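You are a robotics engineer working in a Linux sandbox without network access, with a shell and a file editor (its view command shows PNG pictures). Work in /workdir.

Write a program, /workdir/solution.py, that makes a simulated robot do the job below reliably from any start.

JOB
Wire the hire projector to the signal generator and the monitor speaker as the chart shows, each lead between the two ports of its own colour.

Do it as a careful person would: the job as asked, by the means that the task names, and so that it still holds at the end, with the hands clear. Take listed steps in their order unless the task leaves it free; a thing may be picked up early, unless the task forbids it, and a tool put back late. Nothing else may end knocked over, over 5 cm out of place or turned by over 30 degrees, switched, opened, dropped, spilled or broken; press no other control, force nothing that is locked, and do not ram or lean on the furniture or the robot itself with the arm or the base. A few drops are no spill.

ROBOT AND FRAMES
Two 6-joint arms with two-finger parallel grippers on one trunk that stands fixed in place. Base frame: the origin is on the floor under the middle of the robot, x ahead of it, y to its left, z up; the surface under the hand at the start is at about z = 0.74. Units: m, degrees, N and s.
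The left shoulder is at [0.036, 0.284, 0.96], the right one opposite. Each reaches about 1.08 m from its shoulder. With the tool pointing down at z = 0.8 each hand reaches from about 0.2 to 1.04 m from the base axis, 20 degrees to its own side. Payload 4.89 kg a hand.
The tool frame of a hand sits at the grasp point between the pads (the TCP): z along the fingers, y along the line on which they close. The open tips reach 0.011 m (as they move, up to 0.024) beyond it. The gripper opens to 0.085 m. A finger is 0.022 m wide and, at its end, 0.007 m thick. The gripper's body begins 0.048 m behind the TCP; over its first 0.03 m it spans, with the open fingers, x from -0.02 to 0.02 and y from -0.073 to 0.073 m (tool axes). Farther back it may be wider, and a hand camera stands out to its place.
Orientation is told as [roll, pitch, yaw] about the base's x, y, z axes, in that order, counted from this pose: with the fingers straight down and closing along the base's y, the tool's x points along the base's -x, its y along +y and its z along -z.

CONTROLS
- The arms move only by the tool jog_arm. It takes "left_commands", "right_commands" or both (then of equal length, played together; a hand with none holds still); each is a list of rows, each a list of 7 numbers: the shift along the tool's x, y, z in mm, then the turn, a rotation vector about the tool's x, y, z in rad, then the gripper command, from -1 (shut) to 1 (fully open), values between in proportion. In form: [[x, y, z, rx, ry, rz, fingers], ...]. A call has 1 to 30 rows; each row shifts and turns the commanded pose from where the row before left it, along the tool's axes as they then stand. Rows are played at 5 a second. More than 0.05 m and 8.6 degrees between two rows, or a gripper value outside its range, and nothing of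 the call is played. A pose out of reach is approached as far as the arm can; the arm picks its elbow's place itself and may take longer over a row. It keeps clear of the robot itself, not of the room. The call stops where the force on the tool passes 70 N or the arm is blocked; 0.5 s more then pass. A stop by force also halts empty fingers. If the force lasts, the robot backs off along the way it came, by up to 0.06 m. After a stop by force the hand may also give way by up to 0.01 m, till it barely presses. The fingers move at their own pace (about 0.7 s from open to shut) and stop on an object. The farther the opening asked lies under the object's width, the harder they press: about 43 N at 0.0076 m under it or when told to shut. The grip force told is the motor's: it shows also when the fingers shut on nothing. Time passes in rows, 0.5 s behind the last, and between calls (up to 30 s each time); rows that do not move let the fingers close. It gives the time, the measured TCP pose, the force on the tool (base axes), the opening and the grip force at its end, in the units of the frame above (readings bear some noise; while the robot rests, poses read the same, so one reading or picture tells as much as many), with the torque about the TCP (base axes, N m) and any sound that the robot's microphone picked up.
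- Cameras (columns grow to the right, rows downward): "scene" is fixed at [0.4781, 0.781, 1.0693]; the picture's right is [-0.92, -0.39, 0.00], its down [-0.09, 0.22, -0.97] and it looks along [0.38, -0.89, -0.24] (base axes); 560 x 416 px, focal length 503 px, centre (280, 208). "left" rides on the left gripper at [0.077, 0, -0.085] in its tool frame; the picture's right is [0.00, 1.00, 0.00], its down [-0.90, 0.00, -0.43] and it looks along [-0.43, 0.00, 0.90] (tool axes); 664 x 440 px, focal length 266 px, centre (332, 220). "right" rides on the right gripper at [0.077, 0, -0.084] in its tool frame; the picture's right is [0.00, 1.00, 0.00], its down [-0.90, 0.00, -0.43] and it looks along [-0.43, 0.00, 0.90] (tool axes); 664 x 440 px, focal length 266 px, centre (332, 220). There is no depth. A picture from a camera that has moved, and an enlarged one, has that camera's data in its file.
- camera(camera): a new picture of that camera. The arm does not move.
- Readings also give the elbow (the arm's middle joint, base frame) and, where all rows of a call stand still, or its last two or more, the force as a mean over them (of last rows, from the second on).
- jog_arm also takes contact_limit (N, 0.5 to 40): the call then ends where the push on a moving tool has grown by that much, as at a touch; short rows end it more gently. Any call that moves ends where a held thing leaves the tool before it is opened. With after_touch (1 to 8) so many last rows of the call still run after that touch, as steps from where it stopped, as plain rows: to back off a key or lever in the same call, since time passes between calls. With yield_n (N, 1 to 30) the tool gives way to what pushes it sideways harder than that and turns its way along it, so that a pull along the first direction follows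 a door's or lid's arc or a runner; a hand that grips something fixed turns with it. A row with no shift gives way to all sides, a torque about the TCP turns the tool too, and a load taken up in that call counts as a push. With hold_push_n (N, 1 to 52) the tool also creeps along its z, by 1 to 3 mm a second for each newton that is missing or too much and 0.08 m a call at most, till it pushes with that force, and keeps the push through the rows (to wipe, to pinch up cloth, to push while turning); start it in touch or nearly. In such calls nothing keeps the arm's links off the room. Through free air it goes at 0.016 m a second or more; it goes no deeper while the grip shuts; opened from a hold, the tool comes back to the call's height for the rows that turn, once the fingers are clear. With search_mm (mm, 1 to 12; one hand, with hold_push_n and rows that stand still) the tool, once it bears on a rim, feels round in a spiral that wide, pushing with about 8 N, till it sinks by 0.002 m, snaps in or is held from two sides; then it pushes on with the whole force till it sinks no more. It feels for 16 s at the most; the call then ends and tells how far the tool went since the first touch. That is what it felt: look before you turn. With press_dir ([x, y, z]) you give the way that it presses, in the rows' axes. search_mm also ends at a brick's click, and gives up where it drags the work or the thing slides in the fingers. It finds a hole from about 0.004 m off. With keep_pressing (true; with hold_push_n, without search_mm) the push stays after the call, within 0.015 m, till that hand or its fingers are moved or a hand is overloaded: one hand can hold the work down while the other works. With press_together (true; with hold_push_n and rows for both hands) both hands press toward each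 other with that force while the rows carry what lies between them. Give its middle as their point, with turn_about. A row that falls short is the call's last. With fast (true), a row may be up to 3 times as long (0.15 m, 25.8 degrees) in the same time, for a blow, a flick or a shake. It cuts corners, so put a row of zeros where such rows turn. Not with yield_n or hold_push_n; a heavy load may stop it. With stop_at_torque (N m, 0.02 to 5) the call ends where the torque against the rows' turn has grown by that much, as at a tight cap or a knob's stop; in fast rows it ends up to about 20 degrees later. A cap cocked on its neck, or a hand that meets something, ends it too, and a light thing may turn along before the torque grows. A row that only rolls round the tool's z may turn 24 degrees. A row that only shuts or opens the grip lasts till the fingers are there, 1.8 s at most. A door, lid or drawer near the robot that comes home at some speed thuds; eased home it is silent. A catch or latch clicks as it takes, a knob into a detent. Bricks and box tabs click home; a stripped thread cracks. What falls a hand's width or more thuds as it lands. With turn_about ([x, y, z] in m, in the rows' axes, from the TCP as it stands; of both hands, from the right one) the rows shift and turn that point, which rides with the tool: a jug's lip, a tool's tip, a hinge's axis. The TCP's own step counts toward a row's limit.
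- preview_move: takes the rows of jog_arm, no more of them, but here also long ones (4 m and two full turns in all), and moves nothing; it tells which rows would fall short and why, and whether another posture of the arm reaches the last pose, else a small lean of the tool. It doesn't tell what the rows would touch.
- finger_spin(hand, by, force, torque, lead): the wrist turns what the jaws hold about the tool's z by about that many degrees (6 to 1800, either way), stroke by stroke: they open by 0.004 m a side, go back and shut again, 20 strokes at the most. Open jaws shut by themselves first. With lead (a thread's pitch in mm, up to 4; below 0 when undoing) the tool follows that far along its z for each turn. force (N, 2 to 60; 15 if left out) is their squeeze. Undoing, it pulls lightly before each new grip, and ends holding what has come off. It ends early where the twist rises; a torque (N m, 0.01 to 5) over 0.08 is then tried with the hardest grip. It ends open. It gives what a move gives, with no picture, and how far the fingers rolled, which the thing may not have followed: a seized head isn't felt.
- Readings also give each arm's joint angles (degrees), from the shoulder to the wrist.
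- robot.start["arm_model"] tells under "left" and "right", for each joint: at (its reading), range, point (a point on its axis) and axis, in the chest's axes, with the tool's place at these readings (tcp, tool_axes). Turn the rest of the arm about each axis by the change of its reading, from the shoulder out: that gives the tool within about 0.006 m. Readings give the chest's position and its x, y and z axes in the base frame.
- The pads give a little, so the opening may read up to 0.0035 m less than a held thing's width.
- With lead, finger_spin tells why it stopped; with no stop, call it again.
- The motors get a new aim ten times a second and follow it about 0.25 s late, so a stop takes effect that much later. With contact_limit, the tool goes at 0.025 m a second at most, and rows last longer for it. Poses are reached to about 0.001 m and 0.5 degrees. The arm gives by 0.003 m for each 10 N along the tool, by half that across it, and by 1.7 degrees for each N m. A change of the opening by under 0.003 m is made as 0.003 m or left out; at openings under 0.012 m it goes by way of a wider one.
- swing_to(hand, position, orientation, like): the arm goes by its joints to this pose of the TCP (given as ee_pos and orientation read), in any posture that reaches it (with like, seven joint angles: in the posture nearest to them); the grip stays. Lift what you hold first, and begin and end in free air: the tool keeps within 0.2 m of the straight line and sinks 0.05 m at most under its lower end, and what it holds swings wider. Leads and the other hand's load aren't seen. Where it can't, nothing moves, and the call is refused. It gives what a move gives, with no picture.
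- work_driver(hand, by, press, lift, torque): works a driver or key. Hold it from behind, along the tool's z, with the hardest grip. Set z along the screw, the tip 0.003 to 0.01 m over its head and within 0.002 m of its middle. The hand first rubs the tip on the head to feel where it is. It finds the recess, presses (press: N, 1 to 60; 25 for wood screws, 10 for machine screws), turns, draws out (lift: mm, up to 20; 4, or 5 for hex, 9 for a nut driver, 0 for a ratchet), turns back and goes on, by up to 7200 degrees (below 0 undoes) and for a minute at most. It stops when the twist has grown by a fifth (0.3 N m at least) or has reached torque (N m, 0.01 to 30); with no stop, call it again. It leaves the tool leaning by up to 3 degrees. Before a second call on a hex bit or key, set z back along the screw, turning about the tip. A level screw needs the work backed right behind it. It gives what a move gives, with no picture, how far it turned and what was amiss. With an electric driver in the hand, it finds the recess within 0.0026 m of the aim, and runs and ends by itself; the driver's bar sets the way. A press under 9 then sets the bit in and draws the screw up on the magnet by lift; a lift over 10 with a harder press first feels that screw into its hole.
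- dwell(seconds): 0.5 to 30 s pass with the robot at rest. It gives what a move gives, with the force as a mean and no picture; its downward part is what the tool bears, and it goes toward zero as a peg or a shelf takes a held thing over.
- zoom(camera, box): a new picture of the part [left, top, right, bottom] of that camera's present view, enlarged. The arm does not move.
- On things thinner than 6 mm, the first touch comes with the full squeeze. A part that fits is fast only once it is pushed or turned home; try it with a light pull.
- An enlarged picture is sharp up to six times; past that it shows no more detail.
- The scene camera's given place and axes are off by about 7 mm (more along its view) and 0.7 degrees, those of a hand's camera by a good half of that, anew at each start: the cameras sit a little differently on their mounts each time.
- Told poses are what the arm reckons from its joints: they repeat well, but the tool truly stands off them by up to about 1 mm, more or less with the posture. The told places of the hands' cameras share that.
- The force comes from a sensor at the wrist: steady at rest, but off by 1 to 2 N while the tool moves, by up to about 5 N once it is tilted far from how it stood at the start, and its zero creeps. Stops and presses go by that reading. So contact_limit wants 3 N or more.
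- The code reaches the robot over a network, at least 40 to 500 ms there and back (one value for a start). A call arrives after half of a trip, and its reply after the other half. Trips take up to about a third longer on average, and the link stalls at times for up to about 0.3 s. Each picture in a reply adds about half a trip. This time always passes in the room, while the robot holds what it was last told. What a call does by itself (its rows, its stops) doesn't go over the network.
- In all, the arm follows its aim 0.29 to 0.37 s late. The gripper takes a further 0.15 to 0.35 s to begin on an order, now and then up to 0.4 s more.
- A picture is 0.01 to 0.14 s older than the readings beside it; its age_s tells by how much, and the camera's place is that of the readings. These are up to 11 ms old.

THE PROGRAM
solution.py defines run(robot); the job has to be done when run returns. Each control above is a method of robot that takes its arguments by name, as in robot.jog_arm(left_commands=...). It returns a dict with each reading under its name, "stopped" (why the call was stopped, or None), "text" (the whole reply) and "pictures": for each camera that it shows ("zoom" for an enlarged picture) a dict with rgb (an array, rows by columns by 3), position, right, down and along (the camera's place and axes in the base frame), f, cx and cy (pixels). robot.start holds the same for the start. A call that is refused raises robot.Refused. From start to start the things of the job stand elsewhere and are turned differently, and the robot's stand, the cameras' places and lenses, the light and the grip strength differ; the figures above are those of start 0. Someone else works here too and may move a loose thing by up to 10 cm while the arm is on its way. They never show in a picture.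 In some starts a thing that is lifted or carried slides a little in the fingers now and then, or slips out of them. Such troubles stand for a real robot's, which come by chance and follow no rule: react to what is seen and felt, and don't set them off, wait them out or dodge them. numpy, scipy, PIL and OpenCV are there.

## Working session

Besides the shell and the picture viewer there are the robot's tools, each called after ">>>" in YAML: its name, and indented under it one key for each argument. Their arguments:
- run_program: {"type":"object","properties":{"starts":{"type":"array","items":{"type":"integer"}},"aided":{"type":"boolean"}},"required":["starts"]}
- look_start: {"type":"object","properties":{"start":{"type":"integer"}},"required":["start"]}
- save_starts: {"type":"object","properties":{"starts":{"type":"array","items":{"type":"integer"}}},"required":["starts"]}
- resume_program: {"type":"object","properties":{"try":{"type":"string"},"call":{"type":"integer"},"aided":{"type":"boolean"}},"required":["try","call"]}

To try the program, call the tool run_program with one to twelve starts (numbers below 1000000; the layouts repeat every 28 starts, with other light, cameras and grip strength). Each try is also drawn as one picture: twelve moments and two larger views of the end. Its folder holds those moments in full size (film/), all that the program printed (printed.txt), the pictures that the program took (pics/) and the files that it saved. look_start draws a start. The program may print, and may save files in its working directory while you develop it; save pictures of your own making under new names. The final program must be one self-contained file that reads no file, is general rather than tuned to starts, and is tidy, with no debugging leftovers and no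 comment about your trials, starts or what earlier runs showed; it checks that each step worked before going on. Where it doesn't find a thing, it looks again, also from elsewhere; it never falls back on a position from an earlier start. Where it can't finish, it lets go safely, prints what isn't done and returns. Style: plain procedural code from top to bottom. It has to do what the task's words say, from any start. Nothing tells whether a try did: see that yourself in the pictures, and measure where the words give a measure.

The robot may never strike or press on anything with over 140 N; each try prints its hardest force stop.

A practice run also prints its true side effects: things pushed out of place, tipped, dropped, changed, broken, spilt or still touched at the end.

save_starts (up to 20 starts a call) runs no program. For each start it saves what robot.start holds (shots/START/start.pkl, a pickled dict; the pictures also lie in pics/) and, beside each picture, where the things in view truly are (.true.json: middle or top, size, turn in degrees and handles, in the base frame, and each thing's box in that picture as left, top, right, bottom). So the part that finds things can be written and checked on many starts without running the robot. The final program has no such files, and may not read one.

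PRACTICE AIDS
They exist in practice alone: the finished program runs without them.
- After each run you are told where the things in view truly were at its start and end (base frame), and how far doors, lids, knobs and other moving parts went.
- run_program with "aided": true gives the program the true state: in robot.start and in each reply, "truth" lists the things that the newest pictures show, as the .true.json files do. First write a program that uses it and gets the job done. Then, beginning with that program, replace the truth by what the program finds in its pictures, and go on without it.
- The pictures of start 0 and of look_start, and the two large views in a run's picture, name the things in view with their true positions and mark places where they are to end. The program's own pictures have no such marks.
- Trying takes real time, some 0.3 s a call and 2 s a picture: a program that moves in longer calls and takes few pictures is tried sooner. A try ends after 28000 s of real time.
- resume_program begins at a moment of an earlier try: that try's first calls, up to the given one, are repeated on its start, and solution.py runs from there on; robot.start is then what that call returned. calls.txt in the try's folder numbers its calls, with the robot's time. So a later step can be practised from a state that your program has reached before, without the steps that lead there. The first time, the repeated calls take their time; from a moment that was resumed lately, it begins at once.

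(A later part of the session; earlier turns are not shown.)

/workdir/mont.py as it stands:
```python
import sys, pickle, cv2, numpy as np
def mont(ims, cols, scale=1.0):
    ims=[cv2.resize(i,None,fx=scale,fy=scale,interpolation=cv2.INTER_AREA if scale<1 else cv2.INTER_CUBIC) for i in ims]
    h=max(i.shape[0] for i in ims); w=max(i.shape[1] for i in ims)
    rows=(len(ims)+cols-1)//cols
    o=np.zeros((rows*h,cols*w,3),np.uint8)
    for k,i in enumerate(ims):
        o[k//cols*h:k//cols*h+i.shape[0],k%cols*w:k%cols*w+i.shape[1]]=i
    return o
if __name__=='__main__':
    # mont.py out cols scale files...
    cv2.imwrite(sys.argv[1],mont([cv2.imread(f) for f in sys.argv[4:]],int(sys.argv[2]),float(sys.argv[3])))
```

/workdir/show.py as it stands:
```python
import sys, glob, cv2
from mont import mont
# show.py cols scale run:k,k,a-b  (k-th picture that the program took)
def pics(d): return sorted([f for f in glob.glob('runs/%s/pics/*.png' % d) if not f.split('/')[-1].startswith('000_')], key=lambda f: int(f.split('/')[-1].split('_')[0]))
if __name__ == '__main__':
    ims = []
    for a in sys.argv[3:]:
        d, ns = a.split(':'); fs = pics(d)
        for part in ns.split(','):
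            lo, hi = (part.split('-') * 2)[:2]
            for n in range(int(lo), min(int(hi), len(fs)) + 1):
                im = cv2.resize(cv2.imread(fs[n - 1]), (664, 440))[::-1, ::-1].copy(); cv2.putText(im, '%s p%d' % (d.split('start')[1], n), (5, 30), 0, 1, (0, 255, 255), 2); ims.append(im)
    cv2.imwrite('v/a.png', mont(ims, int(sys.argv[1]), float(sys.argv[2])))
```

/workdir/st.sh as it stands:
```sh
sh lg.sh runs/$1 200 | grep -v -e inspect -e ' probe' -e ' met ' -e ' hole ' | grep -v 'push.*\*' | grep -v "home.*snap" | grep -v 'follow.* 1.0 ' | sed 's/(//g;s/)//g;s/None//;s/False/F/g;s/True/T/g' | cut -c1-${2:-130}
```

```bash
cd /workdir && cat lg.sh; for s in 100 104 88; do echo == $s; f=$(find runs/036_start$s -name log.txt); grep -n -A200 -m1 'again' $f | cut -c1-200 | head -120; done
```

```text
grep -v -e survey -e ' scan ' -e 'free?' -e hover -e touch -e ' shut' -e 'spot' $1/log.txt | sed 's/np.float64//g;s/np.float32//g;s/array//g;s/stopped in row [0-9]* ([a-z]* hand)://g;s/  */ /g' | python -c "
import sys,re
for l in sys.stdin:
    print(re.sub(r'-?\d+\.\d{2,}', lambda m: ('%.3f' if abs(float(m.group()))<1 and 'step' in l else '%.1f') % float(m.group()), l.rstrip())[:${2:-150}])"
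== 100
260:[1008 p125] again speaker orange right 12.4 [-0.2  0.2  0. ]
261-[1016 p125]    push 0.0^0.0:0,0,0 0.1^0.1:8,-0,1 0.2^0.2:12,1,1 0.4^0.3:16,-1,1 0.5^0.1:23,-2,1 3.0^0.1:24,0,1 4.2^0.2:24,-1,1 6.5^0.1:24,0,-0 9.1^0.0:22,-1,0 9.1^0.0:27,-1,1 [-27.2  -0.7   1. ]
262-[1017 p125]    was home set()
263-[1027 p125] again projector white right 12.4 [-0.2 -0.3 -0.3]
264-[1032 p125]    push 0.0^0.0:0,-0,-0 0.1^0.1:4,0,0 0.3^0.2:10,-0,1 0.4^0.2:17,-3,2 0.5^0.3:21,-0,2 1.2^0.3:26,-4,2 [-25.8  -3.5   2.3]
265-[1033 p125]    was home set()
266-[1048 p125] again projector black left 21.2 [-0.8 -0.7 -0.2]
267-[1053 p125]    push 0.0^0.0:1,-1,-0 0.2^0.1:7,1,2 0.9^0.2:12,2,1 1.0^0.3:16,0,2 1.3^0.5:22,2,3 1.3^0.5:29,2,2 [-28.6   1.7   1.8]
268-[1054 p125]    was home set()
269-[1063 p125] again projector red left 12.4 [-0.3  0.1  0. ]
270-[1068 p125]    push 0.0^0.0:0,0,0 0.1^0.2:7,1,2 0.2^0.3:13,1,3 0.4^0.4:20,2,3 0.7^0.2:24,2,2 1.7^0.8:28,2,1 [-28.4   2.3   1.1]
271-[1069 p125]    was home set()
272-[1078 p125] again projector blue left 12 [-0.9  0.5  0.3]
273-[1082 p125]    push 0.0^0.0:1,0,0 0.1^0.2:8,2,1 0.3^0.4:13,1,-0 0.4^0.4:21,2,2 0.5^0.5:26,1,1 [-26.3   1.4   1.3]
274-[1082 p125]    was home set()
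275-[1091 p125] again projector green left 12.4 [-0.3 -0.6  0.1]
276-[1096 p125]    push 0.0^0.0:0,-1,0 0.1^0.2:8,1,1 0.3^0.3:14,-0,1 0.5^0.4:19,1,1 0.8^0.5:24,2,2 2.3^1.5:26,2,3 [-26.3   1.7   2.7]
277-[1096 p125]    was home set()
278-[1106 p125] again generator white left 12 [-0.7 -1.1  0.2]
279-[1113 p125]    push 0.0^0.0:1,-1,0 0.0^0.2:5,-2,1 0.2^0.3:14,1,2 0.2^0.4:16,1,1 2.1^0.3:17,-2,-0 5.2^0.3:15,-4,-0 6.7^0.3:16,-4,-0 6.8^0.4:22,-0,1 6.9^0.5:29,-1,2 [-29.4  -1.1   1.5]
280-[1114 p125]    was home set()
281-[1123 p125] TROUBLE the fingers came down on something beside the black plug in the generator
282-[1128 p126] follow generator 0.9688 [ 6. -3.  0.] 0.6875
283-[1129 p127] inspect generator green 0.9949 [3 3 3 3 3 3 4 5 5 6 9 9 9 9 9 9 9 9 0 0 0 0 0 0 0 0 0 0 0 0 0]
284-[1129 p127] inspect generator blue 0.9756 [3 3 3 3 3 4 4 5 6 7 9 9 9 9 9 9 9 9 1 0 0 0 0 0 0 0 0 0 0 0 0]
285-[1129 p127] inspect generator red 0.9759 [3 3 3 3 3 3 4 5 5 7 9 9 9 9 9 9 9 9 0 0 0 0 0 0 0 0 0 0 0 0 0]
286-[1129 p127] inspect generator black 0.9971 [1 1 2 1 2 3 3 4 4 9 9 9 9 9 9 9 9 9 0 0 0 0 0 0 0 0 0 0 0 0 0]
287-[1129 p127] inspect generator white 1 [3 3 3 3 3 4 5 6 6 7 9 9 9 9 9 9 9 9 1 0 0 0 0 0 0 0 0 0 0 0 0]
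288-[1132 p128] follow projector 0.959 [-0.   0.7  0. ] 0
289-[1134 p129] inspect projector green 0.8793 [3 3 3 3 3 3 4 5 5 6 9 9 9 9 9 9 9 6 0 0 0 0 0 0 0 0 0 0 0 0 0]
290-[1134 p129] inspect projector blue 0.8772 [3 3 3 3 3 3 5 5 6 7 9 9 9 9 9 9 9 6 0 0 0 0 0 0 0 0 0 0 0 0 0]
291-[1134 p129] inspect projector red 0.8751 [3 3 3 3 3 3 4 5 5 6 9 9 9 9 9 9 9 6 0 0 0 0 0 0 0 0 0 0 0 0 0]
292-[1134 p129] inspect projector black 0.8726 [1 1 1 2 2 2 3 3 4 5 8 9 9 9 9 9 9 5 0 0 0 0 0 0 0 0 0 0 0 0 0]
293-[1134 p129] inspect projector white 0.8676 [3 3 3 3 3 4 5 6 6 7 9 9 9 9 9 9 9 5 0 0 0 0 0 0 0 0 0 0 0 0 0]
294-[1134 p129] inspect projector orange 0.8652 [3 3 3 3 3 4 5 6 6 7 9 9 9 9 9 9 9 5 0 0 0 0 0 0 0 0 0 0 0 0 0]
295-[1141 p130] follow speaker 0.9652 [ 7.4 -0.7  0. ] 0
296-[1144 p131] inspect speaker orange 0.9466 [3 3 3 3 3 4 5 5 6 8 9 9 9 9 9 9 9 9 0 0 0 0 0 0 0 0 0 0 0 0 0]
297-[1144 p131] scan 0 [] {}
298-[1155 p131] again generator red left 12 [-0.9 -0.9  0.1]
299-[1160 p131]    push 0.0^0.0:1,-1,0 0.1^0.2:8,0,1 0.3^0.4:14,-1,3 0.4^0.5:20,-0,1 0.5^0.6:24,-1,2 1.9^0.2:28,3,1 [-28.4   3.1   1.1]
300-[1161 p131]    was home set()
301-[1170 p131] again generator blue left 12 [-0.5  2.5  0. ]
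302-[1176 p131]    push 0.0^0.0:0,2,0 0.1^0.3:7,1,1 0.3^0.5:13,-0,2 0.6^0.8:18,2,2 1.7^0.3:21,3,1 2.9^0.3:24,2,1 3.0^0.5:30,1,0 [-29.9   0.9   0.5]
303-[1177 p131]    was home set()
304-[1186 p131] again generator green left 12.4 [-2.1  4.2 -0.1]
305-[1190 p131]    push 0.0^0.0:2,4,-0 0.1^0.1:8,3,1 0.3^0.2:14,2,2 0.5^0.3:20,0,1 0.7^0.2:24,1,1 2.1^0.7:27,0,3 [-27.4   0.1   2.6]
306-[1191 p131]    was home set()
307-[1196 p132] follow generator 0.9682 [3.  1.6 0. ] 0
308-[1198 p133] inspect generator green 1 [2 3 3 3 3 3 4 5 5 6 9 9 9 9 9 9 9 9 4 0 0 0 0 0 0 0 0 0 0 0 0]
309-[1198 p133] inspect generator blue 1 [3 3 3 3 3 4 5 5 6 7 9 9 9 9 9 9 9 9 8 0 0 0 0 0 0 0 0 0 0 0 0]
310-[1198 p133] inspect generator red 1 [3 3 3 3 3 4 5 5 6 8 9 9 9 9 9 9 9 9 2 0 0 0 0 0 0 0 0 0 0 0 0]
311-[1198 p133] inspect generator black 1 [2 1 1 2 3 3 4 4 7 9 9 9 9 9 9 9 9 9 4 0 0 0 0 0 0 0 0 0 0 0 0]
312-[1198 p133] inspect generator white 1 [3 3 3 3 4 5 6 6 8 9 9 9 9 9 9 9 9 9 6 0 0 0 0 0 0 0 0 0 0 0 0]
313-[1200 p134] follow projector 0.957 [-0. -0.  0.] 0
314-[1202 p135] inspect projector green 0.8679 [3 3 3 3 3 3 4 5 5 6 9 9 9 9 9 9 9 5 0 0 0 0 0 0 0 0 0 0 0 0 0]
315-[1202 p135] inspect projector blue 0.9431 [3 3 3 3 3 3 4 5 6 7 9 9 9 9 9 9 9 8 0 0 0 0 0 0 0 0 0 0 0 0 0]
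316-[1202 p135] inspect projector red 0.8636 [3 3 3 3 3 3 4 5 6 6 9 9 9 9 9 9 9 4 0 0 0 0 0 0 0 0 0 0 0 0 0]
317-[1202 p135] inspect projector black 0.8609 [2 2 2 1 1 2 3 3 4 4 8 9 9 9 9 9 9 4 0 0 0 0 0 0 0 0 0 0 0 0 0]
318-[1202 p135] inspect projector white 0.8559 [3 3 3 3 3 4 5 6 6 8 9 9 9 9 9 9 9 4 0 0 0 0 0 0 0 0 0 0 0 0 0]
319-[1202 p135] inspect projector orange 0.8533 [3 3 3 3 3 4 5 5 6 7 9 9 9 9 9 9 9 3 0 0 0 0 0 0 0 0 0 0 0 0 0]
320-[1209 p136] follow speaker 0.9671 [-0.7 -0.   0. ] 0
321-[1212 p137] inspect speaker orange 0.9837 [3 3 3 3 3 3 4 5 5 6 9 9 9 9 9 9 9 9 3 0 0 0 0 0 0 0 0 0 0 0 0]
== 104
207:[818 p89] again projector orange right 12.5 [-0.4  2.6  0.2]
208-[823 p89]    push 0.0^0.0:0,3,0 0.2^0.2:7,0,1 0.2^0.3:12,-1,2 0.5^0.3:18,-2,3 1.5^0.5:23,-1,2 2.0^0.9:27,-2,2 [-26.6  -2.    2.2]
209-[824 p89]    was home set()
210-[833 p89] again projector white right 12.5 [-1.  -1.3  0.2]
211-[839 p89]    push 0.0^0.0:1,-1,0 0.1^0.1:7,-2,1 0.2^0.2:12,-2,2 0.4^0.4:19,-2,1 0.6^0.6:24,-3,4 0.9^0.4:29,-1,2 [-28.6  -0.8   2. ]
212-[840 p89]    was home set()
213-[857 p89] again projector black left 21.1 [ 0.1 -1.3 -0.5]
214-[862 p89]    push 0.0^0.0:-0,-1,-0 -0.0^0.1:7,0,2 0.2^0.3:11,1,2 0.7^0.6:18,2,2 0.8^0.6:24,1,2 0.9^0.7:31,2,2 [-30.6   1.5   1.6]
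215-[863 p89]    was home set()
216-[873 p89] again projector red left 12 [-0.3  0.   0.2]
217-[878 p89]    push 0.0^0.0:0,0,0 0.1^0.2:7,1,2 0.8^0.1:11,2,2 1.4^0.1:16,0,1 1.5^0.1:21,2,1 1.7^0.0:28,2,2 [-27.9   1.8   2.1]
218-[879 p89]    was home set()
219-[889 p89] again projector blue left 12 [-0.1  0.4  0.1]
220-[894 p89]    push 0.0^0.0:0,0,0 0.1^0.1:8,1,1 0.3^0.3:15,1,2 0.4^0.4:17,0,2 0.5^0.5:24,1,3 0.8^0.0:30,1,2 [-30.3   0.9   2. ]
221-[895 p89]    was home set()
222-[905 p89] again projector green left 12.5 [-0.4 -0.1  0.2]
223-[909 p89]    push 0.0^0.0:0,-0,0 0.1^0.2:7,0,2 0.2^0.3:11,1,2 0.4^0.5:16,-0,1 0.5^0.6:26,2,2 [-25.6   2.3   2.2]
224-[910 p89]    was home set()
225-[919 p89] again generator white left 12 [-0.3  1.4  0.2]
226-[929 p89]    push 0.0^0.0:0,1,0 0.0^0.1:4,2,1 0.2^0.2:11,2,2 0.3^0.3:18,2,4 2.1^-0.3:19,-1,1 4.1^-0.1:19,-1,-0 5.5^-0.1:20,-3,0 6.7^-0.1:22,-3,-0 10.4^-0.3:18,-5,-1 10.9^-0.2:25,-2,0 10.8^-0.2:30,
227-[930 p89]    was home set()
228-[939 p89] TROUBLE the fingers came down on something beside the black plug in the generator
229-[944 p90] follow generator 0.9527 [ 3.  -6.7  0. ] 2.75
230-[946 p91] inspect generator green 0.971 [3 3 2 2 2 3 4 5 5 6 9 9 9 9 9 9 9 9 0 0 0 0 0 0 0 0 0 0 0 0 0]
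231-[946 p91] inspect generator blue 0.9868 [3 3 3 3 3 3 4 5 5 6 9 9 9 9 9 9 9 9 0 0 0 0 0 0 0 0 0 0 0 0 0]
232-[946 p91] inspect generator red 1 [3 3 3 3 3 3 4 5 5 6 9 9 9 9 9 9 9 9 0 0 0 0 0 0 0 0 0 0 0 0 0]
233-[946 p91] inspect generator black 1 [1 1 1 1 1 1 2 3 3 3 7 9 9 9 9 9 9 9 2 0 0 0 0 0 0 0 0 0 0 0 0]
234-[946 p91] inspect generator white 1 [3 3 3 3 3 3 5 5 6 7 8 9 9 9 9 9 9 9 4 0 0 0 0 0 0 0 0 0 0 0 0]
235-[949 p92] follow projector 0.953 [-1.4 -0.7  0. ] 0
236-[951 p93] inspect projector green 0.8408 [3 3 2 2 2 3 4 5 5 6 8 9 9 9 9 9 9 2 0 0 0 0 0 0 0 0 0 0 0 0 0]
237-[951 p93] inspect projector blue 0.8393 [3 3 3 3 3 3 4 5 5 6 9 9 9 9 9 9 9 2 0 0 0 0 0 0 0 0 0 0 0 0 0]
238-[951 p93] inspect projector red 0.9287 [3 3 3 3 3 3 4 5 5 6 9 9 9 9 9 9 9 9 0 0 0 0 0 0 0 0 0 0 0 0 0]
239-[951 p93] inspect projector black 0.9268 [1 1 1 1 1 1 2 3 4 4 6 9 9 9 9 9 9 9 0 0 0 0 0 0 0 0 0 0 0 0 0]
240-[951 p93] inspect projector white 0.9232 [3 3 3 3 3 4 5 6 6 7 9 9 9 9 9 9 9 9 0 0 0 0 0 0 0 0 0 0 0 0 0]
241-[951 p93] inspect projector orange 0.9214 [3 3 3 3 3 3 5 5 6 7 9 9 9 9 9 9 9 9 0 0 0 0 0 0 0 0 0 0 0 0 0]
242-[958 p94] follow speaker 0.9666 [-0. -0.  0.] 0
243-[960 p95] inspect speaker orange 0.9908 [3 3 3 3 3 4 4 5 6 7 9 9 9 9 9 9 9 9 4 0 0 0 0 0 0 0 0 0 0 0 0]
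244-[960 p95] scan 0 [] {}
245-[972 p95] again generator red left 12 [-0.4  0.2 -0.2]
246-[975 p95]    push 0.0^0.0:0,0,-0 0.1^0.2:8,0,1 0.3^0.3:12,1,2 0.4^0.3:20,1,3 0.5^0.1:27,1,3 [-26.7   0.9   3.3]
247-[976 p95]    was home set()
248-[987 p95] again generator blue left 12.5 [-0.4  2.9 -0.2]
249-[992 p95]    push 0.0^0.0:0,3,-0 0.1^0.1:5,2,0 0.3^0.2:11,2,2 0.4^0.3:18,2,3 0.7^0.2:24,-1,2 0.9^0.1:28,0,2 [-27.8   0.3   2. ]
250-[993 p95]    was home set()
251-[1003 p95] again generator green left 12.5 [-0.6  2.7  0.4]
252-[1008 p95]    push 0.0^0.0:1,3,0 0.1^0.2:5,1,1 0.3^0.3:12,1,2 0.5^0.4:20,1,2 0.5^0.2:23,1,2 0.8^0.1:30,1,2 [-29.8   1.1   2.3]
253-[1009 p95]    was home set()
254-[1014 p96] follow generator 0.9694 [-0.   0.7  0. ] 0
255-[1016 p97] inspect generator green 1 [2 3 3 3 3 3 4 5 5 6 9 9 9 9 9 9 9 9 4 0 0 0 0 0 0 0 0 0 0 0 0]
256-[1016 p97] inspect generator blue 0.9709 [3 3 3 3 3 3 4 5 6 7 9 9 9 9 9 9 9 9 0 0 0 0 0 0 0 0 0 0 0 0 0]
257-[1016 p97] inspect generator red 0.9869 [3 3 3 3 3 3 4 5 5 6 9 9 9 9 9 9 9 9 0 0 0 0 0 0 0 0 0 0 0 0 0]
258-[1016 p97] inspect generator black 1 [1 1 1 1 1 2 2 3 3 4 7 9 9 9 9 9 9 9 9 0 0 0 0 0 0 0 0 0 0 0 0]
259-[1016 p97] inspect generator white 1 [3 3 3 3 3 4 5 6 6 7 9 9 9 9 9 9 9 9 3 0 0 0 0 0 0 0 0 0 0 0 0]
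260-[1019 p98] follow projector 0.9493 [-0. -0.  0.] 0
261-[1021 p99] inspect projector green 0.8772 [3 3 3 3 3 3 4 5 5 6 9 9 9 9 9 9 9 6 0 0 0 0 0 0 0 0 0 0 0 0 0]
262-[1021 p99] inspect projector blue 0.8755 [3 3 3 3 3 3 4 5 6 7 9 9 9 9 9 9 9 6 0 0 0 0 0 0 0 0 0 0 0 0 0]
263-[1021 p99] inspect projector red 0.8737 [3 3 3 3 3 3 4 5 5 6 9 9 9 9 9 9 9 5 0 0 0 0 0 0 0 0 0 0 0 0 0]
264-[1021 p99] inspect projector black 0.8715 [1 1 1 1 1 1 2 3 3 4 7 9 9 9 9 9 9 5 0 0 0 0 0 0 0 0 0 0 0 0 0]
265-[1021 p99] inspect projector white 0.8674 [3 3 3 3 3 4 5 6 6 7 9 9 9 9 9 9 9 5 0 0 0 0 0 0 0 0 0 0 0 0 0]
266-[1021 p99] inspect projector orange 0.8968 [3 3 3 3 3 4 5 5 6 7 9 9 9 9 9 9 9 7 0 0 0 0 0 0 0 0 0 0 0 0 0]
267-[1028 p100] follow speaker 0.9658 [-0. -0.  0.] 0
268-[1031 p101] inspect speaker orange 0.9994 [3 3 3 3 3 4 5 5 6 7 9 9 9 9 9 9 9 9 4 0 0 0 0 0 0 0 0 0 0 0 0]
== 88
297:[1427 p197] again projector orange right 12 [ 0.1  0.7 -0.1]
298-[1432 p197]    push 0.0^0.0:-0,1,-0 0.1^0.2:7,0,1 0.3^0.3:14,-0,2 0.4^0.4:19,0,0 0.7^0.5:24,-2,1 0.9^0.5:29,-0,2 [-28.9  -0.2   1.9]
299-[1433 p197]    was home set()
300-[1443 p197] again projector white right 12.4 [-0.1  1.   0.2]
301-[1447 p197]    push 0.0^0.0:0,1,0 0.1^0.1:7,0,1 0.3^0.1:14,-1,2 0.6^0.3:18,-0,3 2.9^2.3:18,-0,4 [-18.4  -0.2   4.3]
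302-[1457 p197]    behind [-23.3606  -0.6004  -2.3   ] 8.9
303-[1472 p197]    push 0.0^0.0:0,0,1 0.2^0.2:6,0,0 0.4^0.2:13,-3,2 0.9^0.1:18,-1,1 1.0^0.1:22,0,2 1.2^0.2:27,-1,2 1.4^0.3:34,-2,3 1.6^0.6:39,-0,3 1.8^0.8:46,-0,2 2.0^1.0:48,-2,2 [-48.1  -1.6   1.5]
304-[1474 p197]    was home set()
305-[1484 p197] again projector black right 21.1 [-0.3  2.6  0. ]
306-[1489 p197]    push 0.0^0.0:0,3,0 0.1^0.1:7,0,1 0.2^0.2:10,-1,2 0.3^0.4:17,-2,3 0.7^0.3:24,-1,2 0.7^0.3:28,-2,2 [-28.5  -2.5   2.4]
307-[1490 p197]    was home set()
308-[1500 p197] again projector red right 12.4 [-0.5  3.   0.5]
309-[1506 p197]    push 0.0^0.0:1,3,0 0.1^0.1:7,0,2 0.3^0.2:14,-1,3 0.5^0.3:18,-1,3 0.9^0.5:23,-2,2 3.0^1.2:24,-1,2 4.9^2.0:23,-1,3 [-23.4  -0.6   2.6]
310-[1515 p197]    behind [-23.4992   0.0974  -1.8   ] 7.9
311-[1532 p197]    push 0.0^0.0:2,-0,0 0.3^0.1:7,-1,1 0.5^0.2:11,-1,2 0.7^0.1:18,-2,1 0.9^0.2:25,-3,2 1.0^0.3:29,-3,3 1.2^0.4:32,-2,2 1.4^0.4:38,-2,3 1.5^0.5:42,-2,2 1.7^0.6:50,-1,2 [-49.7  -0.9   2.5
312-[1534 p197]    was home set()
313-[1550 p197] again projector blue left 12 [-0.7  0.  -0.2]
314-[1555 p197]    push 0.0^0.0:1,0,-0 0.1^0.1:7,1,1 0.1^0.2:10,1,1 0.4^0.5:18,3,2 0.5^0.5:23,2,3 0.6^0.5:28,2,2 [-28.    2.2   2.1]
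315-[1556 p197]    was home set()
316-[1566 p197] again projector green left 12.4 [-1.2  3.1  0.6]
317-[1570 p197]    push 0.0^0.0:1,3,1 -0.0^0.1:5,2,1 0.2^0.2:11,3,2 0.5^0.5:16,2,2 1.5^1.6:19,2,3 [-19.2   1.8   2.7]
318-[1579 p197]    behind [-23.0767  -0.3992  -1.8   ] 7.9
319-[1596 p197]    push 0.0^0.0:2,0,0 0.2^0.1:6,-1,0 0.5^0.0:13,0,2 0.7^0.0:17,2,3 0.9^0.1:23,1,2 1.1^0.3:30,3,2 1.2^0.5:34,1,2 1.4^0.7:39,3,3 1.5^0.8:44,2,2 1.6^0.9:48,2,2 [-48.4   1.5   1.7]
320-[1598 p197]    was home set()
321-[1607 p197] again generator white left 12 [ 1.8 -5.5 -0.2]
322-[1612 p197]    push 0.0^0.0:-2,-6,-0 0.1^0.1:6,-1,0 0.3^0.3:13,-0,2 0.4^0.4:15,-1,2 1.0^0.3:22,0,3 1.5^0.2:27,-1,1 [-27.2  -0.9   1.1]
323-[1622 p197]    behind [-19.517   -0.9492  -1.7   ] 7.9
324-[1637 p197]    push 0.0^0.0:2,-0,-1 0.2^0.0:7,0,-0 0.5^0.1:13,-0,1 0.8^0.5:17,1,2 0.9^0.6:23,0,3 1.2^0.7:28,-1,2 1.3^0.8:35,-0,3 1.5^1.1:38,-0,3 1.7^1.4:44,0,3 1.9^1.6:50,-0,2 [-49.8  -0.5   2.2]
325-[1639 p197]    was home set()
326-[1649 p197] again generator black left 21.1 [-0.1 -5.   0.2]
327-[1654 p197]    push 0.0^0.0:0,-5,0 0.1^0.2:7,-2,1 0.2^0.3:14,-1,2 0.4^0.5:20,-0,3 0.5^0.5:23,-0,3 0.7^0.8:30,-0,2 [-29.9  -0.2   2.4]
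328-[1655 p197]    was home set()
329-[1665 p197] again generator red left 12 [-0.4 -2.9 -0.5]
330-[1669 p197]    push 0.0^0.0:1,-3,-0 0.1^0.2:6,-2,0 0.3^0.3:12,-1,1 0.8^0.6:20,-1,2 1.2^0.4:25,-2,3 [-25.4  -1.6   2.6]
331-[1678 p197]    behind [-21.3632  -0.5794  -1.2   ] 7.9
332-[1704 p197]    push 0.0^0.0:2,-1,-1 0.3^-0.3:8,-1,1 0.4^-0.2:11,-0,1 0.7^-0.1:17,0,2 0.9^-0.1:23,-1,3 1.1^0.2:30,-0,2 1.8^0.4:33,-1,3 2.8^0.7:36,3,3 4.4^0.5:38,3,2 8.7^1.0:29,8,-0 9.0^1.1:33,5,0 8
333-[1705 p197] STOP stopped in row 1 (left hand): the held thing left the tool; the commanded pose is now the measured one
334-[1706 p197]    was home set()
335-[1716 p197] again generator blue left 12 [-3.4 11.3  3.3]
336-[1721 p197]    push 0.0^0.0:3,11,3 0.1^0.2:7,7,4 0.2^0.3:11,3,3 0.4^0.4:18,4,4 1.1^0.9:19,1,3 2.8^1.9:21,2,5 [-21.1   1.6   4.7]
337-[1722 p197]    was home set()
338-[1730 p197] TROUBLE the fingers came down on something beside the green plug in the generator
339-[1735 p198] follow generator 0.9592 [9.7 5.3 0. ] -1.375
340-[1737 p199] inspect generator green 0.8653 [2 2 2 3 2 3 4 5 5 6 9 9 9 9 9 9 9 5 0 0 0 0 0 0 0 0 0 0 0 0 0]
341-[1737 p199] inspect generator blue 0.9025 [3 3 3 3 3 4 5 5 6 8 9 9 9 9 9 9 9 9 0 0 0 0 0 0 0 0 0 0 0 0 0]
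342-[1737 p199] inspect generator red 0.8487 [2 3 3 3 3 4 4 5 6 8 9 9 9 9 9 9 9 3 0 0 0 0 0 0 0 0 0 0 0 0 0]
343-[1737 p199] inspect generator black 0.8725 [1 1 1 1 1 2 3 3 4 6 9 9 9 9 9 9 9 5 0 0 0 0 0 0 0 0 0 0 0 0 0]
344-[1737 p199] inspect generator white 0.8912 [3 3 3 4 5 5 6 7 9 9 9 9 9 9 9 9 9 7 0 0 0 0 0 0 0 0 0 0 0 0 0]
345-[1744 p200] follow projector 0.958 [ 0.7 -0.   0. ] 0
346-[1746 p201] inspect projector green 0.9075 [3 3 3 3 3 3 5 5 6 7 9 9 9 9 9 9 9 9 0 0 0 0 0 0 0 0 0 0 0 0 0]
347-[1746 p201] inspect projector blue 0.9115 [3 3 3 3 3 4 5 5 6 7 9 9 9 9 9 9 9 9 0 0 0 0 0 0 0 0 0 0 0 0 0]
348-[1746 p201] inspect projector red 0.8247 [3 3 3 3 3 4 4 5 6 7 9 9 9 9 9 9 9 0 0 0 0 0 0 0 0 0 0 0 0 0 0]
349-[1746 p201] inspect projector black 0.8298 [1 1 1 1 1 2 3 3 4 4 8 9 9 9 9 9 9 1 0 0 0 0 0 0 0 0 0 0 0 0 0]
350-[1746 p201] inspect projector white 0.9303 [3 3 3 3 3 4 5 5 6 8 9 9 9 9 9 9 9 9 0 0 0 0 0 0 0 0 0 0 0 0 0]
351-[1746 p201] inspect projector orange 0.8442 [3 3 3 3 3 4 5 6 6 8 9 9 9 9 9 9 9 2 0 0 0 0 0 0 0 0 0 0 0 0 0]
352-[1751 p202] follow speaker 0.97 [ 0.7 -0.   0. ] 0
353-[1753 p203] inspect speaker orange 0.9875 [3 3 3 3 3 3 5 5 5 7 9 9 9 9 9 9 9 9 3 0 0 0 0 0 0 0 0 0 0 0 0]
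```

```bash
cd /workdir && grep -l thud runs/036_*/log.txt; grep -n -B14 -A10 thud runs/036_*/log.txt | cut -c1-220; ls runs/036_start88 runs/036_start88/film
```

```text
runs/036_start126/log.txt
runs/036_start126/log.txt-33-[231 p35]    top? 125.7 0.012 518.1
runs/036_start126/log.txt-34-[231 p35]    free? black [0.7925 0.195  0.2049] 250.3 0
runs/036_start126/log.txt-35-[231 p35] step black None 0 (array([0.7925, 0.195 , 0.2049]), 'generator', True) ('left', 0.004, 0.105, False, 0)
runs/036_start126/log.txt-36-[234 p36]    spot [0.7568 0.1296 1.0721] wish [0.6757 0.1596] 9.056
runs/036_start126/log.txt-37-[239 p37]    cable 0.6213 1.735e-14
runs/036_start126/log.txt-38-[244 p37]    touch [-0.3108  0.5085  0.3   ]
runs/036_start126/log.txt-39-[247 p37]    shut 2.4 39.2 764.8
runs/036_start126/log.txt-40-[266 p39]    top? 3.107 0.006 0
runs/036_start126/log.txt-41-[266 p39]    free? blue [0.7701 0.136  1.2114] 108.2 0
runs/036_start126/log.txt-42-[266 p39] step blue black 0 (array([0.7701, 0.136 , 1.2114]), 'projector', True) ('left', 0.004, 0.065, False, 0)
runs/036_start126/log.txt-43-[269 p40]    spot [ 0.6968  0.166  -0.4608] wish [0.6768 0.136 ] 11.17
runs/036_start126/log.txt-44-[273 p41]    cable 0.8263 1.735e-14
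runs/036_start126/log.txt-45-[278 p41]    touch [0.4912 0.1368 0.2   ]
runs/036_start126/log.txt-46-[286 p41]    shut 4.1 38.7 764.6
runs/036_start126/log.txt:47:[303 p41] HEARD jog_arm ['heard: thud']
runs/036_start126/log.txt-48-[309 p43]    top? 0 0 515.6
runs/036_start126/log.txt-49-[309 p43]    free? black [0.652  0.2062 0.2546] 0 0
runs/036_start126/log.txt-50-[309 p43] step black None 0 (array([0.652 , 0.2062, 0.2546]), 'generator', True) ('left', 0.021, 0.007997038133351213, False, 0)
runs/036_start126/log.txt-51-[314 p44]    hover 0.8842 [1.6956 0.298 ] 0.329
runs/036_start126/log.txt-52-[319 p44]    touch [ 0.1234  0.5438 -0.6974]
runs/036_start126/log.txt-53-[322 p44]    shut 21.1 38.5 765.9
runs/036_start126/log.txt-54-[334 p45]    hole [0.676  0.3125 0.    ] aim 0.03928
runs/036_start126/log.txt-55-[339 p45]    met [-5.22    0.1586 -0.3   ] [ 0.8 -1.7 -1. ]
runs/036_start126/log.txt-56-[341 p45]    probe True [-0.9  0.8 -0.2]
runs/036_start126/log.txt-57-[350 p45]    push 0.0^0.0:3,-0,-2 1.3^0.0:7,-1,-0 2.6^0.1:10,-0,0 3.2^0.1:13,0,1 5.7^0.3:11,0,-1 8.0^0.0:10,-0,0* [-17.1   0.3   1.6]
runs/036_start126/log.txt:58:[351 p45]    home black generator left {'snap', 'thud'} [ 2.28   -0.3414 -0.3   ] [ -0.1 -14.8   0.1]
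runs/036_start126/log.txt-59-[357 p46]    top? 0 0 0
runs/036_start126/log.txt-60-[357 p46]    free? blue [0.7268 0.1752 0.3585] 0.283 0.02002
runs/036_start126/log.txt-61-[357 p46] step blue None 0 (array([0.7268, 0.1752, 0.3585]), 'projector', True) ('left', 0.012, 0.007997038133351213, False, 0)
runs/036_start126/log.txt-62-[361 p47]    hover 0.8345 [1.5661 0.0901] -0.1683
runs/036_start126/log.txt-63-[366 p47]    touch [ 0.051  -0.3526  0.0026]
runs/036_start126/log.txt-64-[369 p47]    shut 12.5 39.5 766.4
runs/036_start126/log.txt-65-[386 p50] TROUBLE the blue port of the projector does not show where it was
runs/036_start126/log.txt-66-[406 p51] follow generator 0.9567 [-0.  -0.7  0. ] 0
runs/036_start126/log.txt-67-[409 p52] inspect generator black 1 [1 1 1 1 1 2 3 3 4 4 9 9 9 9 9 9 9 9 8 0 0 0 0 0 0 0 0 0 0 0 0]
runs/036_start126/log.txt-68-[417 p53] follow projector 0 [-20.6 -20.6   0. ] 0
runs/036_start88:
calls.txt
film
film.png
log.txt
pics
printed.txt
solution.py

runs/036_start88/film:
00_0s.png
01_48s.png
02_99s.png
03_172s.png
04_274s.png
05_438s.png
06_604s.png
07_786s.png
08_971s.png
09_1202s.png
10_1482s.png
11_1756s.png
```

```bash
cd /workdir && sh st.sh 036_start126 170 | head -150
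```

```text
[98 p25] top? 0 0 0
[98 p25] step green black 0 [ 0.832, 0.059, -0.429], 'generator', F 'left', 0.012, 0.008, F, 0
[135 p29] top? 0 0 0
[135 p29] step green black 0 [0.766, 0.011, 0.180], 'projector', T 'left', 0.012, 0.008, F, 0
[181 p32] top? 0 0 516.4
[181 p32] step black  0 [ 0.761, 0.132, -0.365], 'projector', T 'left', 0.021, 0.008, F, 0
[231 p35] top? 125.7 0.0 518.1
[231 p35] step black  0 [0.792, 0.195 , 0.205], 'generator', T 'left', 0.004, 0.105, F, 0
[239 p37] cable 0.6 1.7e-14
[266 p39] top? 3.1 0.0 0
[266 p39] step blue black 0 [0.770, 0.136 , 1.2], 'projector', T 'left', 0.004, 0.065, F, 0
[273 p41] cable 0.8 1.7e-14
[303 p41] HEARD jog_arm ['heard: thud']
[309 p43] top? 0 0 515.6
[309 p43] step black  0 [0.652 , 0.206, 0.255], 'generator', T 'left', 0.021, 0.008, F, 0
[357 p46] top? 0 0 0
[357 p46] step blue  0 [0.727, 0.175, 0.358], 'projector', T 'left', 0.012, 0.008, F, 0
[386 p50] TROUBLE the blue port of the projector does not show where it was
[417 p53] follow projector 0 [-20.6 -20.6 0. ] 0
[417 p53] follow projector 0.9 [-20. 30.3 0. ] -10.3
[451 p62] top? 0 0 0
[451 p62] step blue  0 [ 0.681, 0.022 , -0.044], 'projector', T 'left', 0.004, 0.040, F, 0
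[458 p64] cable 0.8 1.7e-14
[487 p66] top? 0 0 0
[487 p66] step blue  0 [ 0.653, -0.026 , -0.779 ], 'projector', T 'left', 0.012, 0.008, F, 0
[535 p69] top? 0 0 0
[535 p69] step blue  0 [0.756 , 0.241, 0.683], 'generator', T 'left', 0.012, 0.008, F, 0
[581 p72] top? 0 0 0
[581 p72] step green  0 [0.678 , 0.132, 1.6 ], 'generator', T 'left', 0.012, 0.008, F, 0
[636 p75] top? 0 0 0
[636 p75] step red  0 [ 0.782, -0.095, 0.209], 'generator', F 'right', 0.012, 0.008, F, 0
[675 p79] top? 0 0 0
[675 p79] step red  0 [ 0.794, -0.152, -0.071], 'projector', T 'right', 0.012, 0.008, F, 0
[718 p81] push 0.0^0.0:0,-1,0 0.1^0.1:4,0,1 0.8^0.2:9,-0,1 3.5^-0.1:7,-0,0 4.2^-0.3:11,2,1 5.0^-0.5:14,1,1 6.1^0.1:17,2,2 7.1^0.6:21,3,2 7.5^1.0:22,4,2 8.3^1.0:26,4,1 [-2
[724 p81] home red projector right set [ 0.5 -0.3 2.2 ] [ 0. -14.9 -10.2]
[734 p81] behind [-26.8 5.3 -1.4 ] 8
[756 p82] top? 0 0 0
[756 p82] step red  0 [0.665, 0.081, 1.4], 'generator', T 'left', 0.012, 0.008, F, 0
[812 p85] top? 0 0 0
[812 p85] step white  0 [ 0.773 , -0.233 , -0.059], 'generator', F 'right', 0.012, 0.008, F, 0
[850 p89] top? 0 0 0
[850 p89] step white  0 [ 0.783, -0.292, -0.069], 'projector', F 'right', 0.012, 0.008, F, 0
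[889 p93] top? 0 0 0
[889 p93] step white  0 [ 0.656, -0.100, 0.751], 'generator', F 'right', 0.012, 0.008, F, 0
[927 p98] top? 0 0 0
[927 p98] step white  0 [ 0.714, -0.191, 0.193], 'projector', F 'right', 0.012, 0.008, F, 0
[961 p102] top? 0 0 0
[961 p102] step white  0 [ 0.685, -0.077, 0.452], 'projector', T 'right', 0.012, 0.008, F, 0
[1005 p104] push 0.0^0.0:1,-1,0 1.0^0.1:5,-1,1 1.8^0.1:6,-1,1 4.0^0.2:5,1,-1 5.2^0.1:8,1,2 5.9^0.4:11,1,1 6.6^0.4:15,1,1 7.6^0.5:19,2,1 10.3^0.5:19,2,1 12.8^1.1:17,1,-0 1
[1018 p105] top? 0 0 0
[1018 p105] step white  0 [0.655, 0.009, 1.1], 'generator', T 'left', 0.012, 0.008, F, 0
[1084 p109] top? 0 0 0
[1084 p109] step orange  0 [ 0.666, -0.227, -1.4], 'speaker', T 'right', 0.012, 0.011, F, 0
[1140 p113] top? 0 0 0
[1140 p113] step orange  0 [ 0.804, -0.028, 0.734], 'projector', T 'right', 0.004, 0.095, F, 0
[1148 p115] cable 0.8 2
[1176 p117] top? 0 0 0
[1176 p117] step orange  0 [ 0.701, -0.139 , 1.3], 'projector', T 'right', 0.012, 0.008, F, 0
[1227 p119] push 0.0^0.0:1,1,-0 0.7^-0.1:4,2,-1 2.1^0.0:7,0,1 4.0^0.3:6,1,-1 5.6^0.1:9,2,1 6.1^0.0:12,0,2 6.9^0.5:16,2,2 8.6^0.2:16,2,1 10.8^0.3:15,2,1 13.1^0.2:16,-0,-0 
[1232 p119] home orange projector right set [14.9 -9.3 -0.3 ] [ -0.3 -15.2 -9.3]
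[1243 p119] behind [-17.8 3.4 -0.8 ] 8
[1263 p119] push 0.0^0.0:2,-1,2 0.7^-0.1:3,-0,1 2.6^0.4:3,-1,1 5.0^0.9:3,-0,2 6.8^0.6:3,-1,1 9.2^1.3:4,-0,1 9.6^1.4:8,-0,1 10.0^1.7:15,2,2 10.2^1.8:17,2,3 13.0^1.7:16,0,1
[1276 p119] behind [-10.0 2.4 -1.9 ] 7.6
[1276 p119] TROUBLE the orange plug was not felt in its port
[1299 p122] follow projector 0.9 [ 11.3 -12.9 0. ] 9.6
[1318 p128] top? 0 0 0
[1318 p128] step orange  0 [ 0.858, -0.153, 0.000], 'projector', T 'right', 0.004, 0.040, F, 0
[1326 p130] cable 0.8 1.7e-14
[1336 p130] TROUBLE carrying the orange lead ended early: the force on the tool changed by as much as was asked; the commanded pose now lies on the row's line, as far alo
[1375 p139] top? 0 0 0
[1375 p139] step orange  0 [ 0.859, -0.152, 0.028], 'projector', T 'right', 0.004, 0.055, F, 0
[1382 p141] cable 0.9 1
[1392 p141] TROUBLE carrying the orange lead ended early: the force on the tool changed by as much as was asked; the commanded pose now lies on the row's line, as far alo
[1431 p150] top? 0 0 0
[1431 p150] step orange  0 [ 0.858, -0.152 , 0.001], 'projector', T 'right', 0.004, 0.070, F, 0
[1438 p152] cable 0.8 1.7e-14
[1447 p152] TROUBLE carrying the orange lead ended early: the force on the tool changed by as much as was asked; the commanded pose now lies on the row's line, as far alo
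[1488 p161] top? 0 0 0
[1488 p161] step orange  0 [ 0.850, -0.142, 0.279], 'projector', T 'right', 0.004, 0.085, F, 0
[1495 p163] cable 0.8 1.7e-14
[1522 p165] top? 0 0 0
[1522 p165] step orange  0 [ 0.723, -0.167, 0.661], 'projector', T 'right', 0.012, 0.008, F, 0
[1579 p167] again speaker orange right 12 [-0.9 -0.5 0.7]
[1586 p167] push 0.0^0.0:1,-0,1 0.1^0.1:6,-2,2 0.2^0.3:14,-2,3 0.5^0.3:20,-1,2 0.6^0.3:23,-1,2 2.4^0.3:24,-0,-1 3.2^0.1:28,-1,0 [-28. -0.7 0.3]
[1598 p167] behind [-22.9 -0.5 -2.4 ] 7.6
[1614 p167] push 0.0^0.0:2,-0,0 0.2^0.1:6,-2,1 0.5^0.1:13,-2,2 0.6^0.2:17,-0,1 0.8^0.4:23,-1,2 1.0^0.5:30,-1,3 1.3^0.6:35,0,1 1.5^0.7:41,-1,2 1.7^0.8:46,-1,1 [-46.5 -0.9 
[1616 p167] was home set
[1628 p167] again projector white right 12 [-0.4 -2.2 -1. ]
[1633 p167] push 0.0^0.0:0,-2,-1 0.1^0.2:6,-3,0 0.2^0.4:14,-3,1 0.5^0.6:21,-2,1 0.9^0.4:26,-3,2 [-25.6 -3. 2.1]
[1634 p167] was home set
[1646 p167] again projector black right 21.1 [-0.7 -3.5 0.2]
[1652 p167] push 0.0^0.0:1,-4,0 0.1^0.1:7,-4,1 0.2^0.3:12,-1,2 1.0^0.1:15,-2,3 1.3^0.3:20,-1,2 1.4^0.8:27,-2,2 [-27. -2. 2.4]
[1654 p167] was home set
[1671 p167] again projector red left 12.5 [ 0.8 -3.1 0. ]
[1676 p167] push 0.0^0.0:-1,-3,0 0.1^0.2:7,0,1 0.3^0.3:13,1,2 0.4^0.3:16,0,2 2.3^1.8:17,0,3 [-17.5 0.1 2.8]
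[1687 p167] behind [-22.1 -0.5 -0.2 ] 8.4
[1696 p167] push 0.0^0.0:2,-1,-0 0.1^0.1:6,-0,2 2.7^0.5:3,1,2 4.5^1.0:4,-1,2 6.6^1.0:5,0,3 8.4^1.8:3,0,2 10.1^2.0:4,-1,2 12.7^2.5:4,-0,1 [-3.9 -0.4 1.3]
[1708 p167] behind [-22.4 -0.1 -1.2 ] 8.4
[1716 p167] push 0.0^0.0:1,1,-0 0.3^0.1:6,1,-0 3.8^1.3:3,-1,4 5.2^1.4:4,1,3 8.1^2.3:1,-1,3 8.9^2.3:4,-0,3 10.7^2.7:4,0,2 [-4.2 0.5 2.4]
[1728 p167] behind [-22.0 0.0 -0.2 ] 7.6
[1738 p167] push 0.0^0.0:-0,-0,0 1.0^0.2:2,-1,3 2.9^0.3:2,0,2 4.9^0.9:2,0,1 7.2^1.7:3,-0,2 8.9^2.1:3,1,1 10.5^2.3:3,0,2 13.1^3.2:3,-0,1 [-3. -0.3 1.2]
[1740 p167] was home set
[1752 p167] again projector blue left 12.5 [-3.2 -1.1 1. ]
[1760 p167] push 0.0^0.0:3,-1,1 0.1^-0.2:8,-1,2 0.3^-0.1:12,1,1 0.5^0.1:19,1,2 1.2^0.5:23,1,3 2.5^1.2:23,1,3 4.3^2.1:25,0,4 [-24.8 0.2 3.8]
[1762 p167] was home set
[1773 p167] again projector green left 12.5 [-1.5 -2.7 -0.2]
[1779 p167] push 0.0^0.0:1,-3,-0 0.2^0.1:8,-0,1 0.4^0.2:14,-0,2 0.5^0.2:18,1,3 0.7^0.2:23,1,2 2.1^0.1:26,2,3 [-26.2 1.6 2.9]
[1781 p167] was home set
[1792 p167] again generator white left 12 [-0.1 1.8 1.2]
[1799 p167] push 0.0^0.0:0,2,1 0.1^0.1:6,1,2 0.3^0.3:12,1,3 0.4^0.4:19,3,2 0.9^0.4:24,2,3 2.0^0.1:27,0,2 [-26.9 0.3 2.4]
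[1800 p167] was home set
[1811 p167] again generator black left 21.1 [-0.9 0.9 0.8]
[1816 p167] push 0.0^0.0:1,1,1 0.1^0.1:7,2,2 0.4^0.3:13,2,3 0.5^0.4:20,2,2 0.6^0.6:26,2,3 [-26.4 1.6 2.7]
[1817 p167] was home set
[1828 p167] again generator red left 12 [-0.9 -0.7 0.6]
[1835 p167] push 0.0^0.0:1,-1,1 0.2^0.2:7,1,2 0.3^0.3:13,0,3 0.5^0.3:19,-0,3 1.0^0.1:25,1,2 2.3^0.1:26,0,2 [-25.8 0.5 1.8]
[1846 p167] behind [-24.9 -0.4 -1.5 ] 8
[1865 p167] push 0.0^0.0:1,-0,-0 0.3^0.1:6,-1,1 0.6^0.1:12,0,2 0.8^0.2:19,0,1 0.9^0.3:23,2,2 1.1^0.4:29,2,3 1.6^0.5:31,1,2 1.7^0.6:37,1,3 1.9^0.7:43,2,3 2.1^0.8:49,2,3 [-
[1868 p167] was home set
[1879 p167] again generator blue left 12.5 [-0.1 -0.2 0.2]
[1885 p167] push 0.0^0.0:0,-0,0 0.1^0.1:4,2,1 0.2^0.1:10,1,2 0.3^0.1:17,2,3 0.7^0.1:23,2,2 1.5^0.1:27,1,2 [-26.8 1.2 2.5]
[1886 p167] was home set
[1897 p167] again generator green left 12.5 [0.7 1.2 0.3]
[1902 p167] push 0.0^0.0:-1,1,0 0.1^0.1:5,0,2 0.3^0.3:11,2,2 0.8^0.6:17,0,3 1.9^1.5:18,-0,4 [-18.3 -0.4 3.6]
[1904 p167] was home set
```

```bash
cd /workdir && python show.py 3 0.75 runs/036_start126:39-44; grep -n -E ' (28[0-9]|29[0-9]|30[0-9])\.' runs/036_start126/calls.txt | cut -c1-200 | head -30; cat runs/036_start126/printed.txt | cut -c1-200
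```

```text
146:146 285.5 s jog_arm
147:147 288.6 s jog_arm
148:148 298.0 s jog_arm
149:149 300.1 s jog_arm
150:150 301.8 s jog_arm
151:151 303.3 s jog_arm
152:152 306.2 s jog_arm
153:153 306.6 s zoom
154:154 309.4 s jog_arm
155:155 309.8 s zoom
Looking again, because the blue port of the projector does not show where it was
Looking again, because the orange plug was not felt in its port
Looking again, because carrying the orange lead ended early: stopped in row 1 (right hand): the force on the tool changed by as much as was asked; the commanded pose now lies on the row's line, as far
Looking again, because carrying the orange lead ended early: stopped in row 1 (right hand): the force on the tool changed by as much as was asked; the commanded pose now lies on the row's line, as far
Looking again, because carrying the orange lead ended early: stopped in row 1 (right hand): the force on the tool changed by as much as was asked; the commanded pose now lies on the row's line, as far
All six leads are plugged in at both ends.Traceback (most recent call last):
  File "/workdir/show.py", line 13, in <module>
    cv2.imwrite('v/a.png', mont(ims, int(sys.argv[1]), float(sys.argv[2])))
                           ~~~~^^^^^^^^^^^^^^^^^^^^^^^^^^^^^^^^^^^^^^^^^^^
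  File "/workdir/mont.py", line 4, in mont
    h=max(i.shape[0] for i in ims); w=max(i.shape[1] for i in ims)
ValueError: max() iterable argument is empty
```

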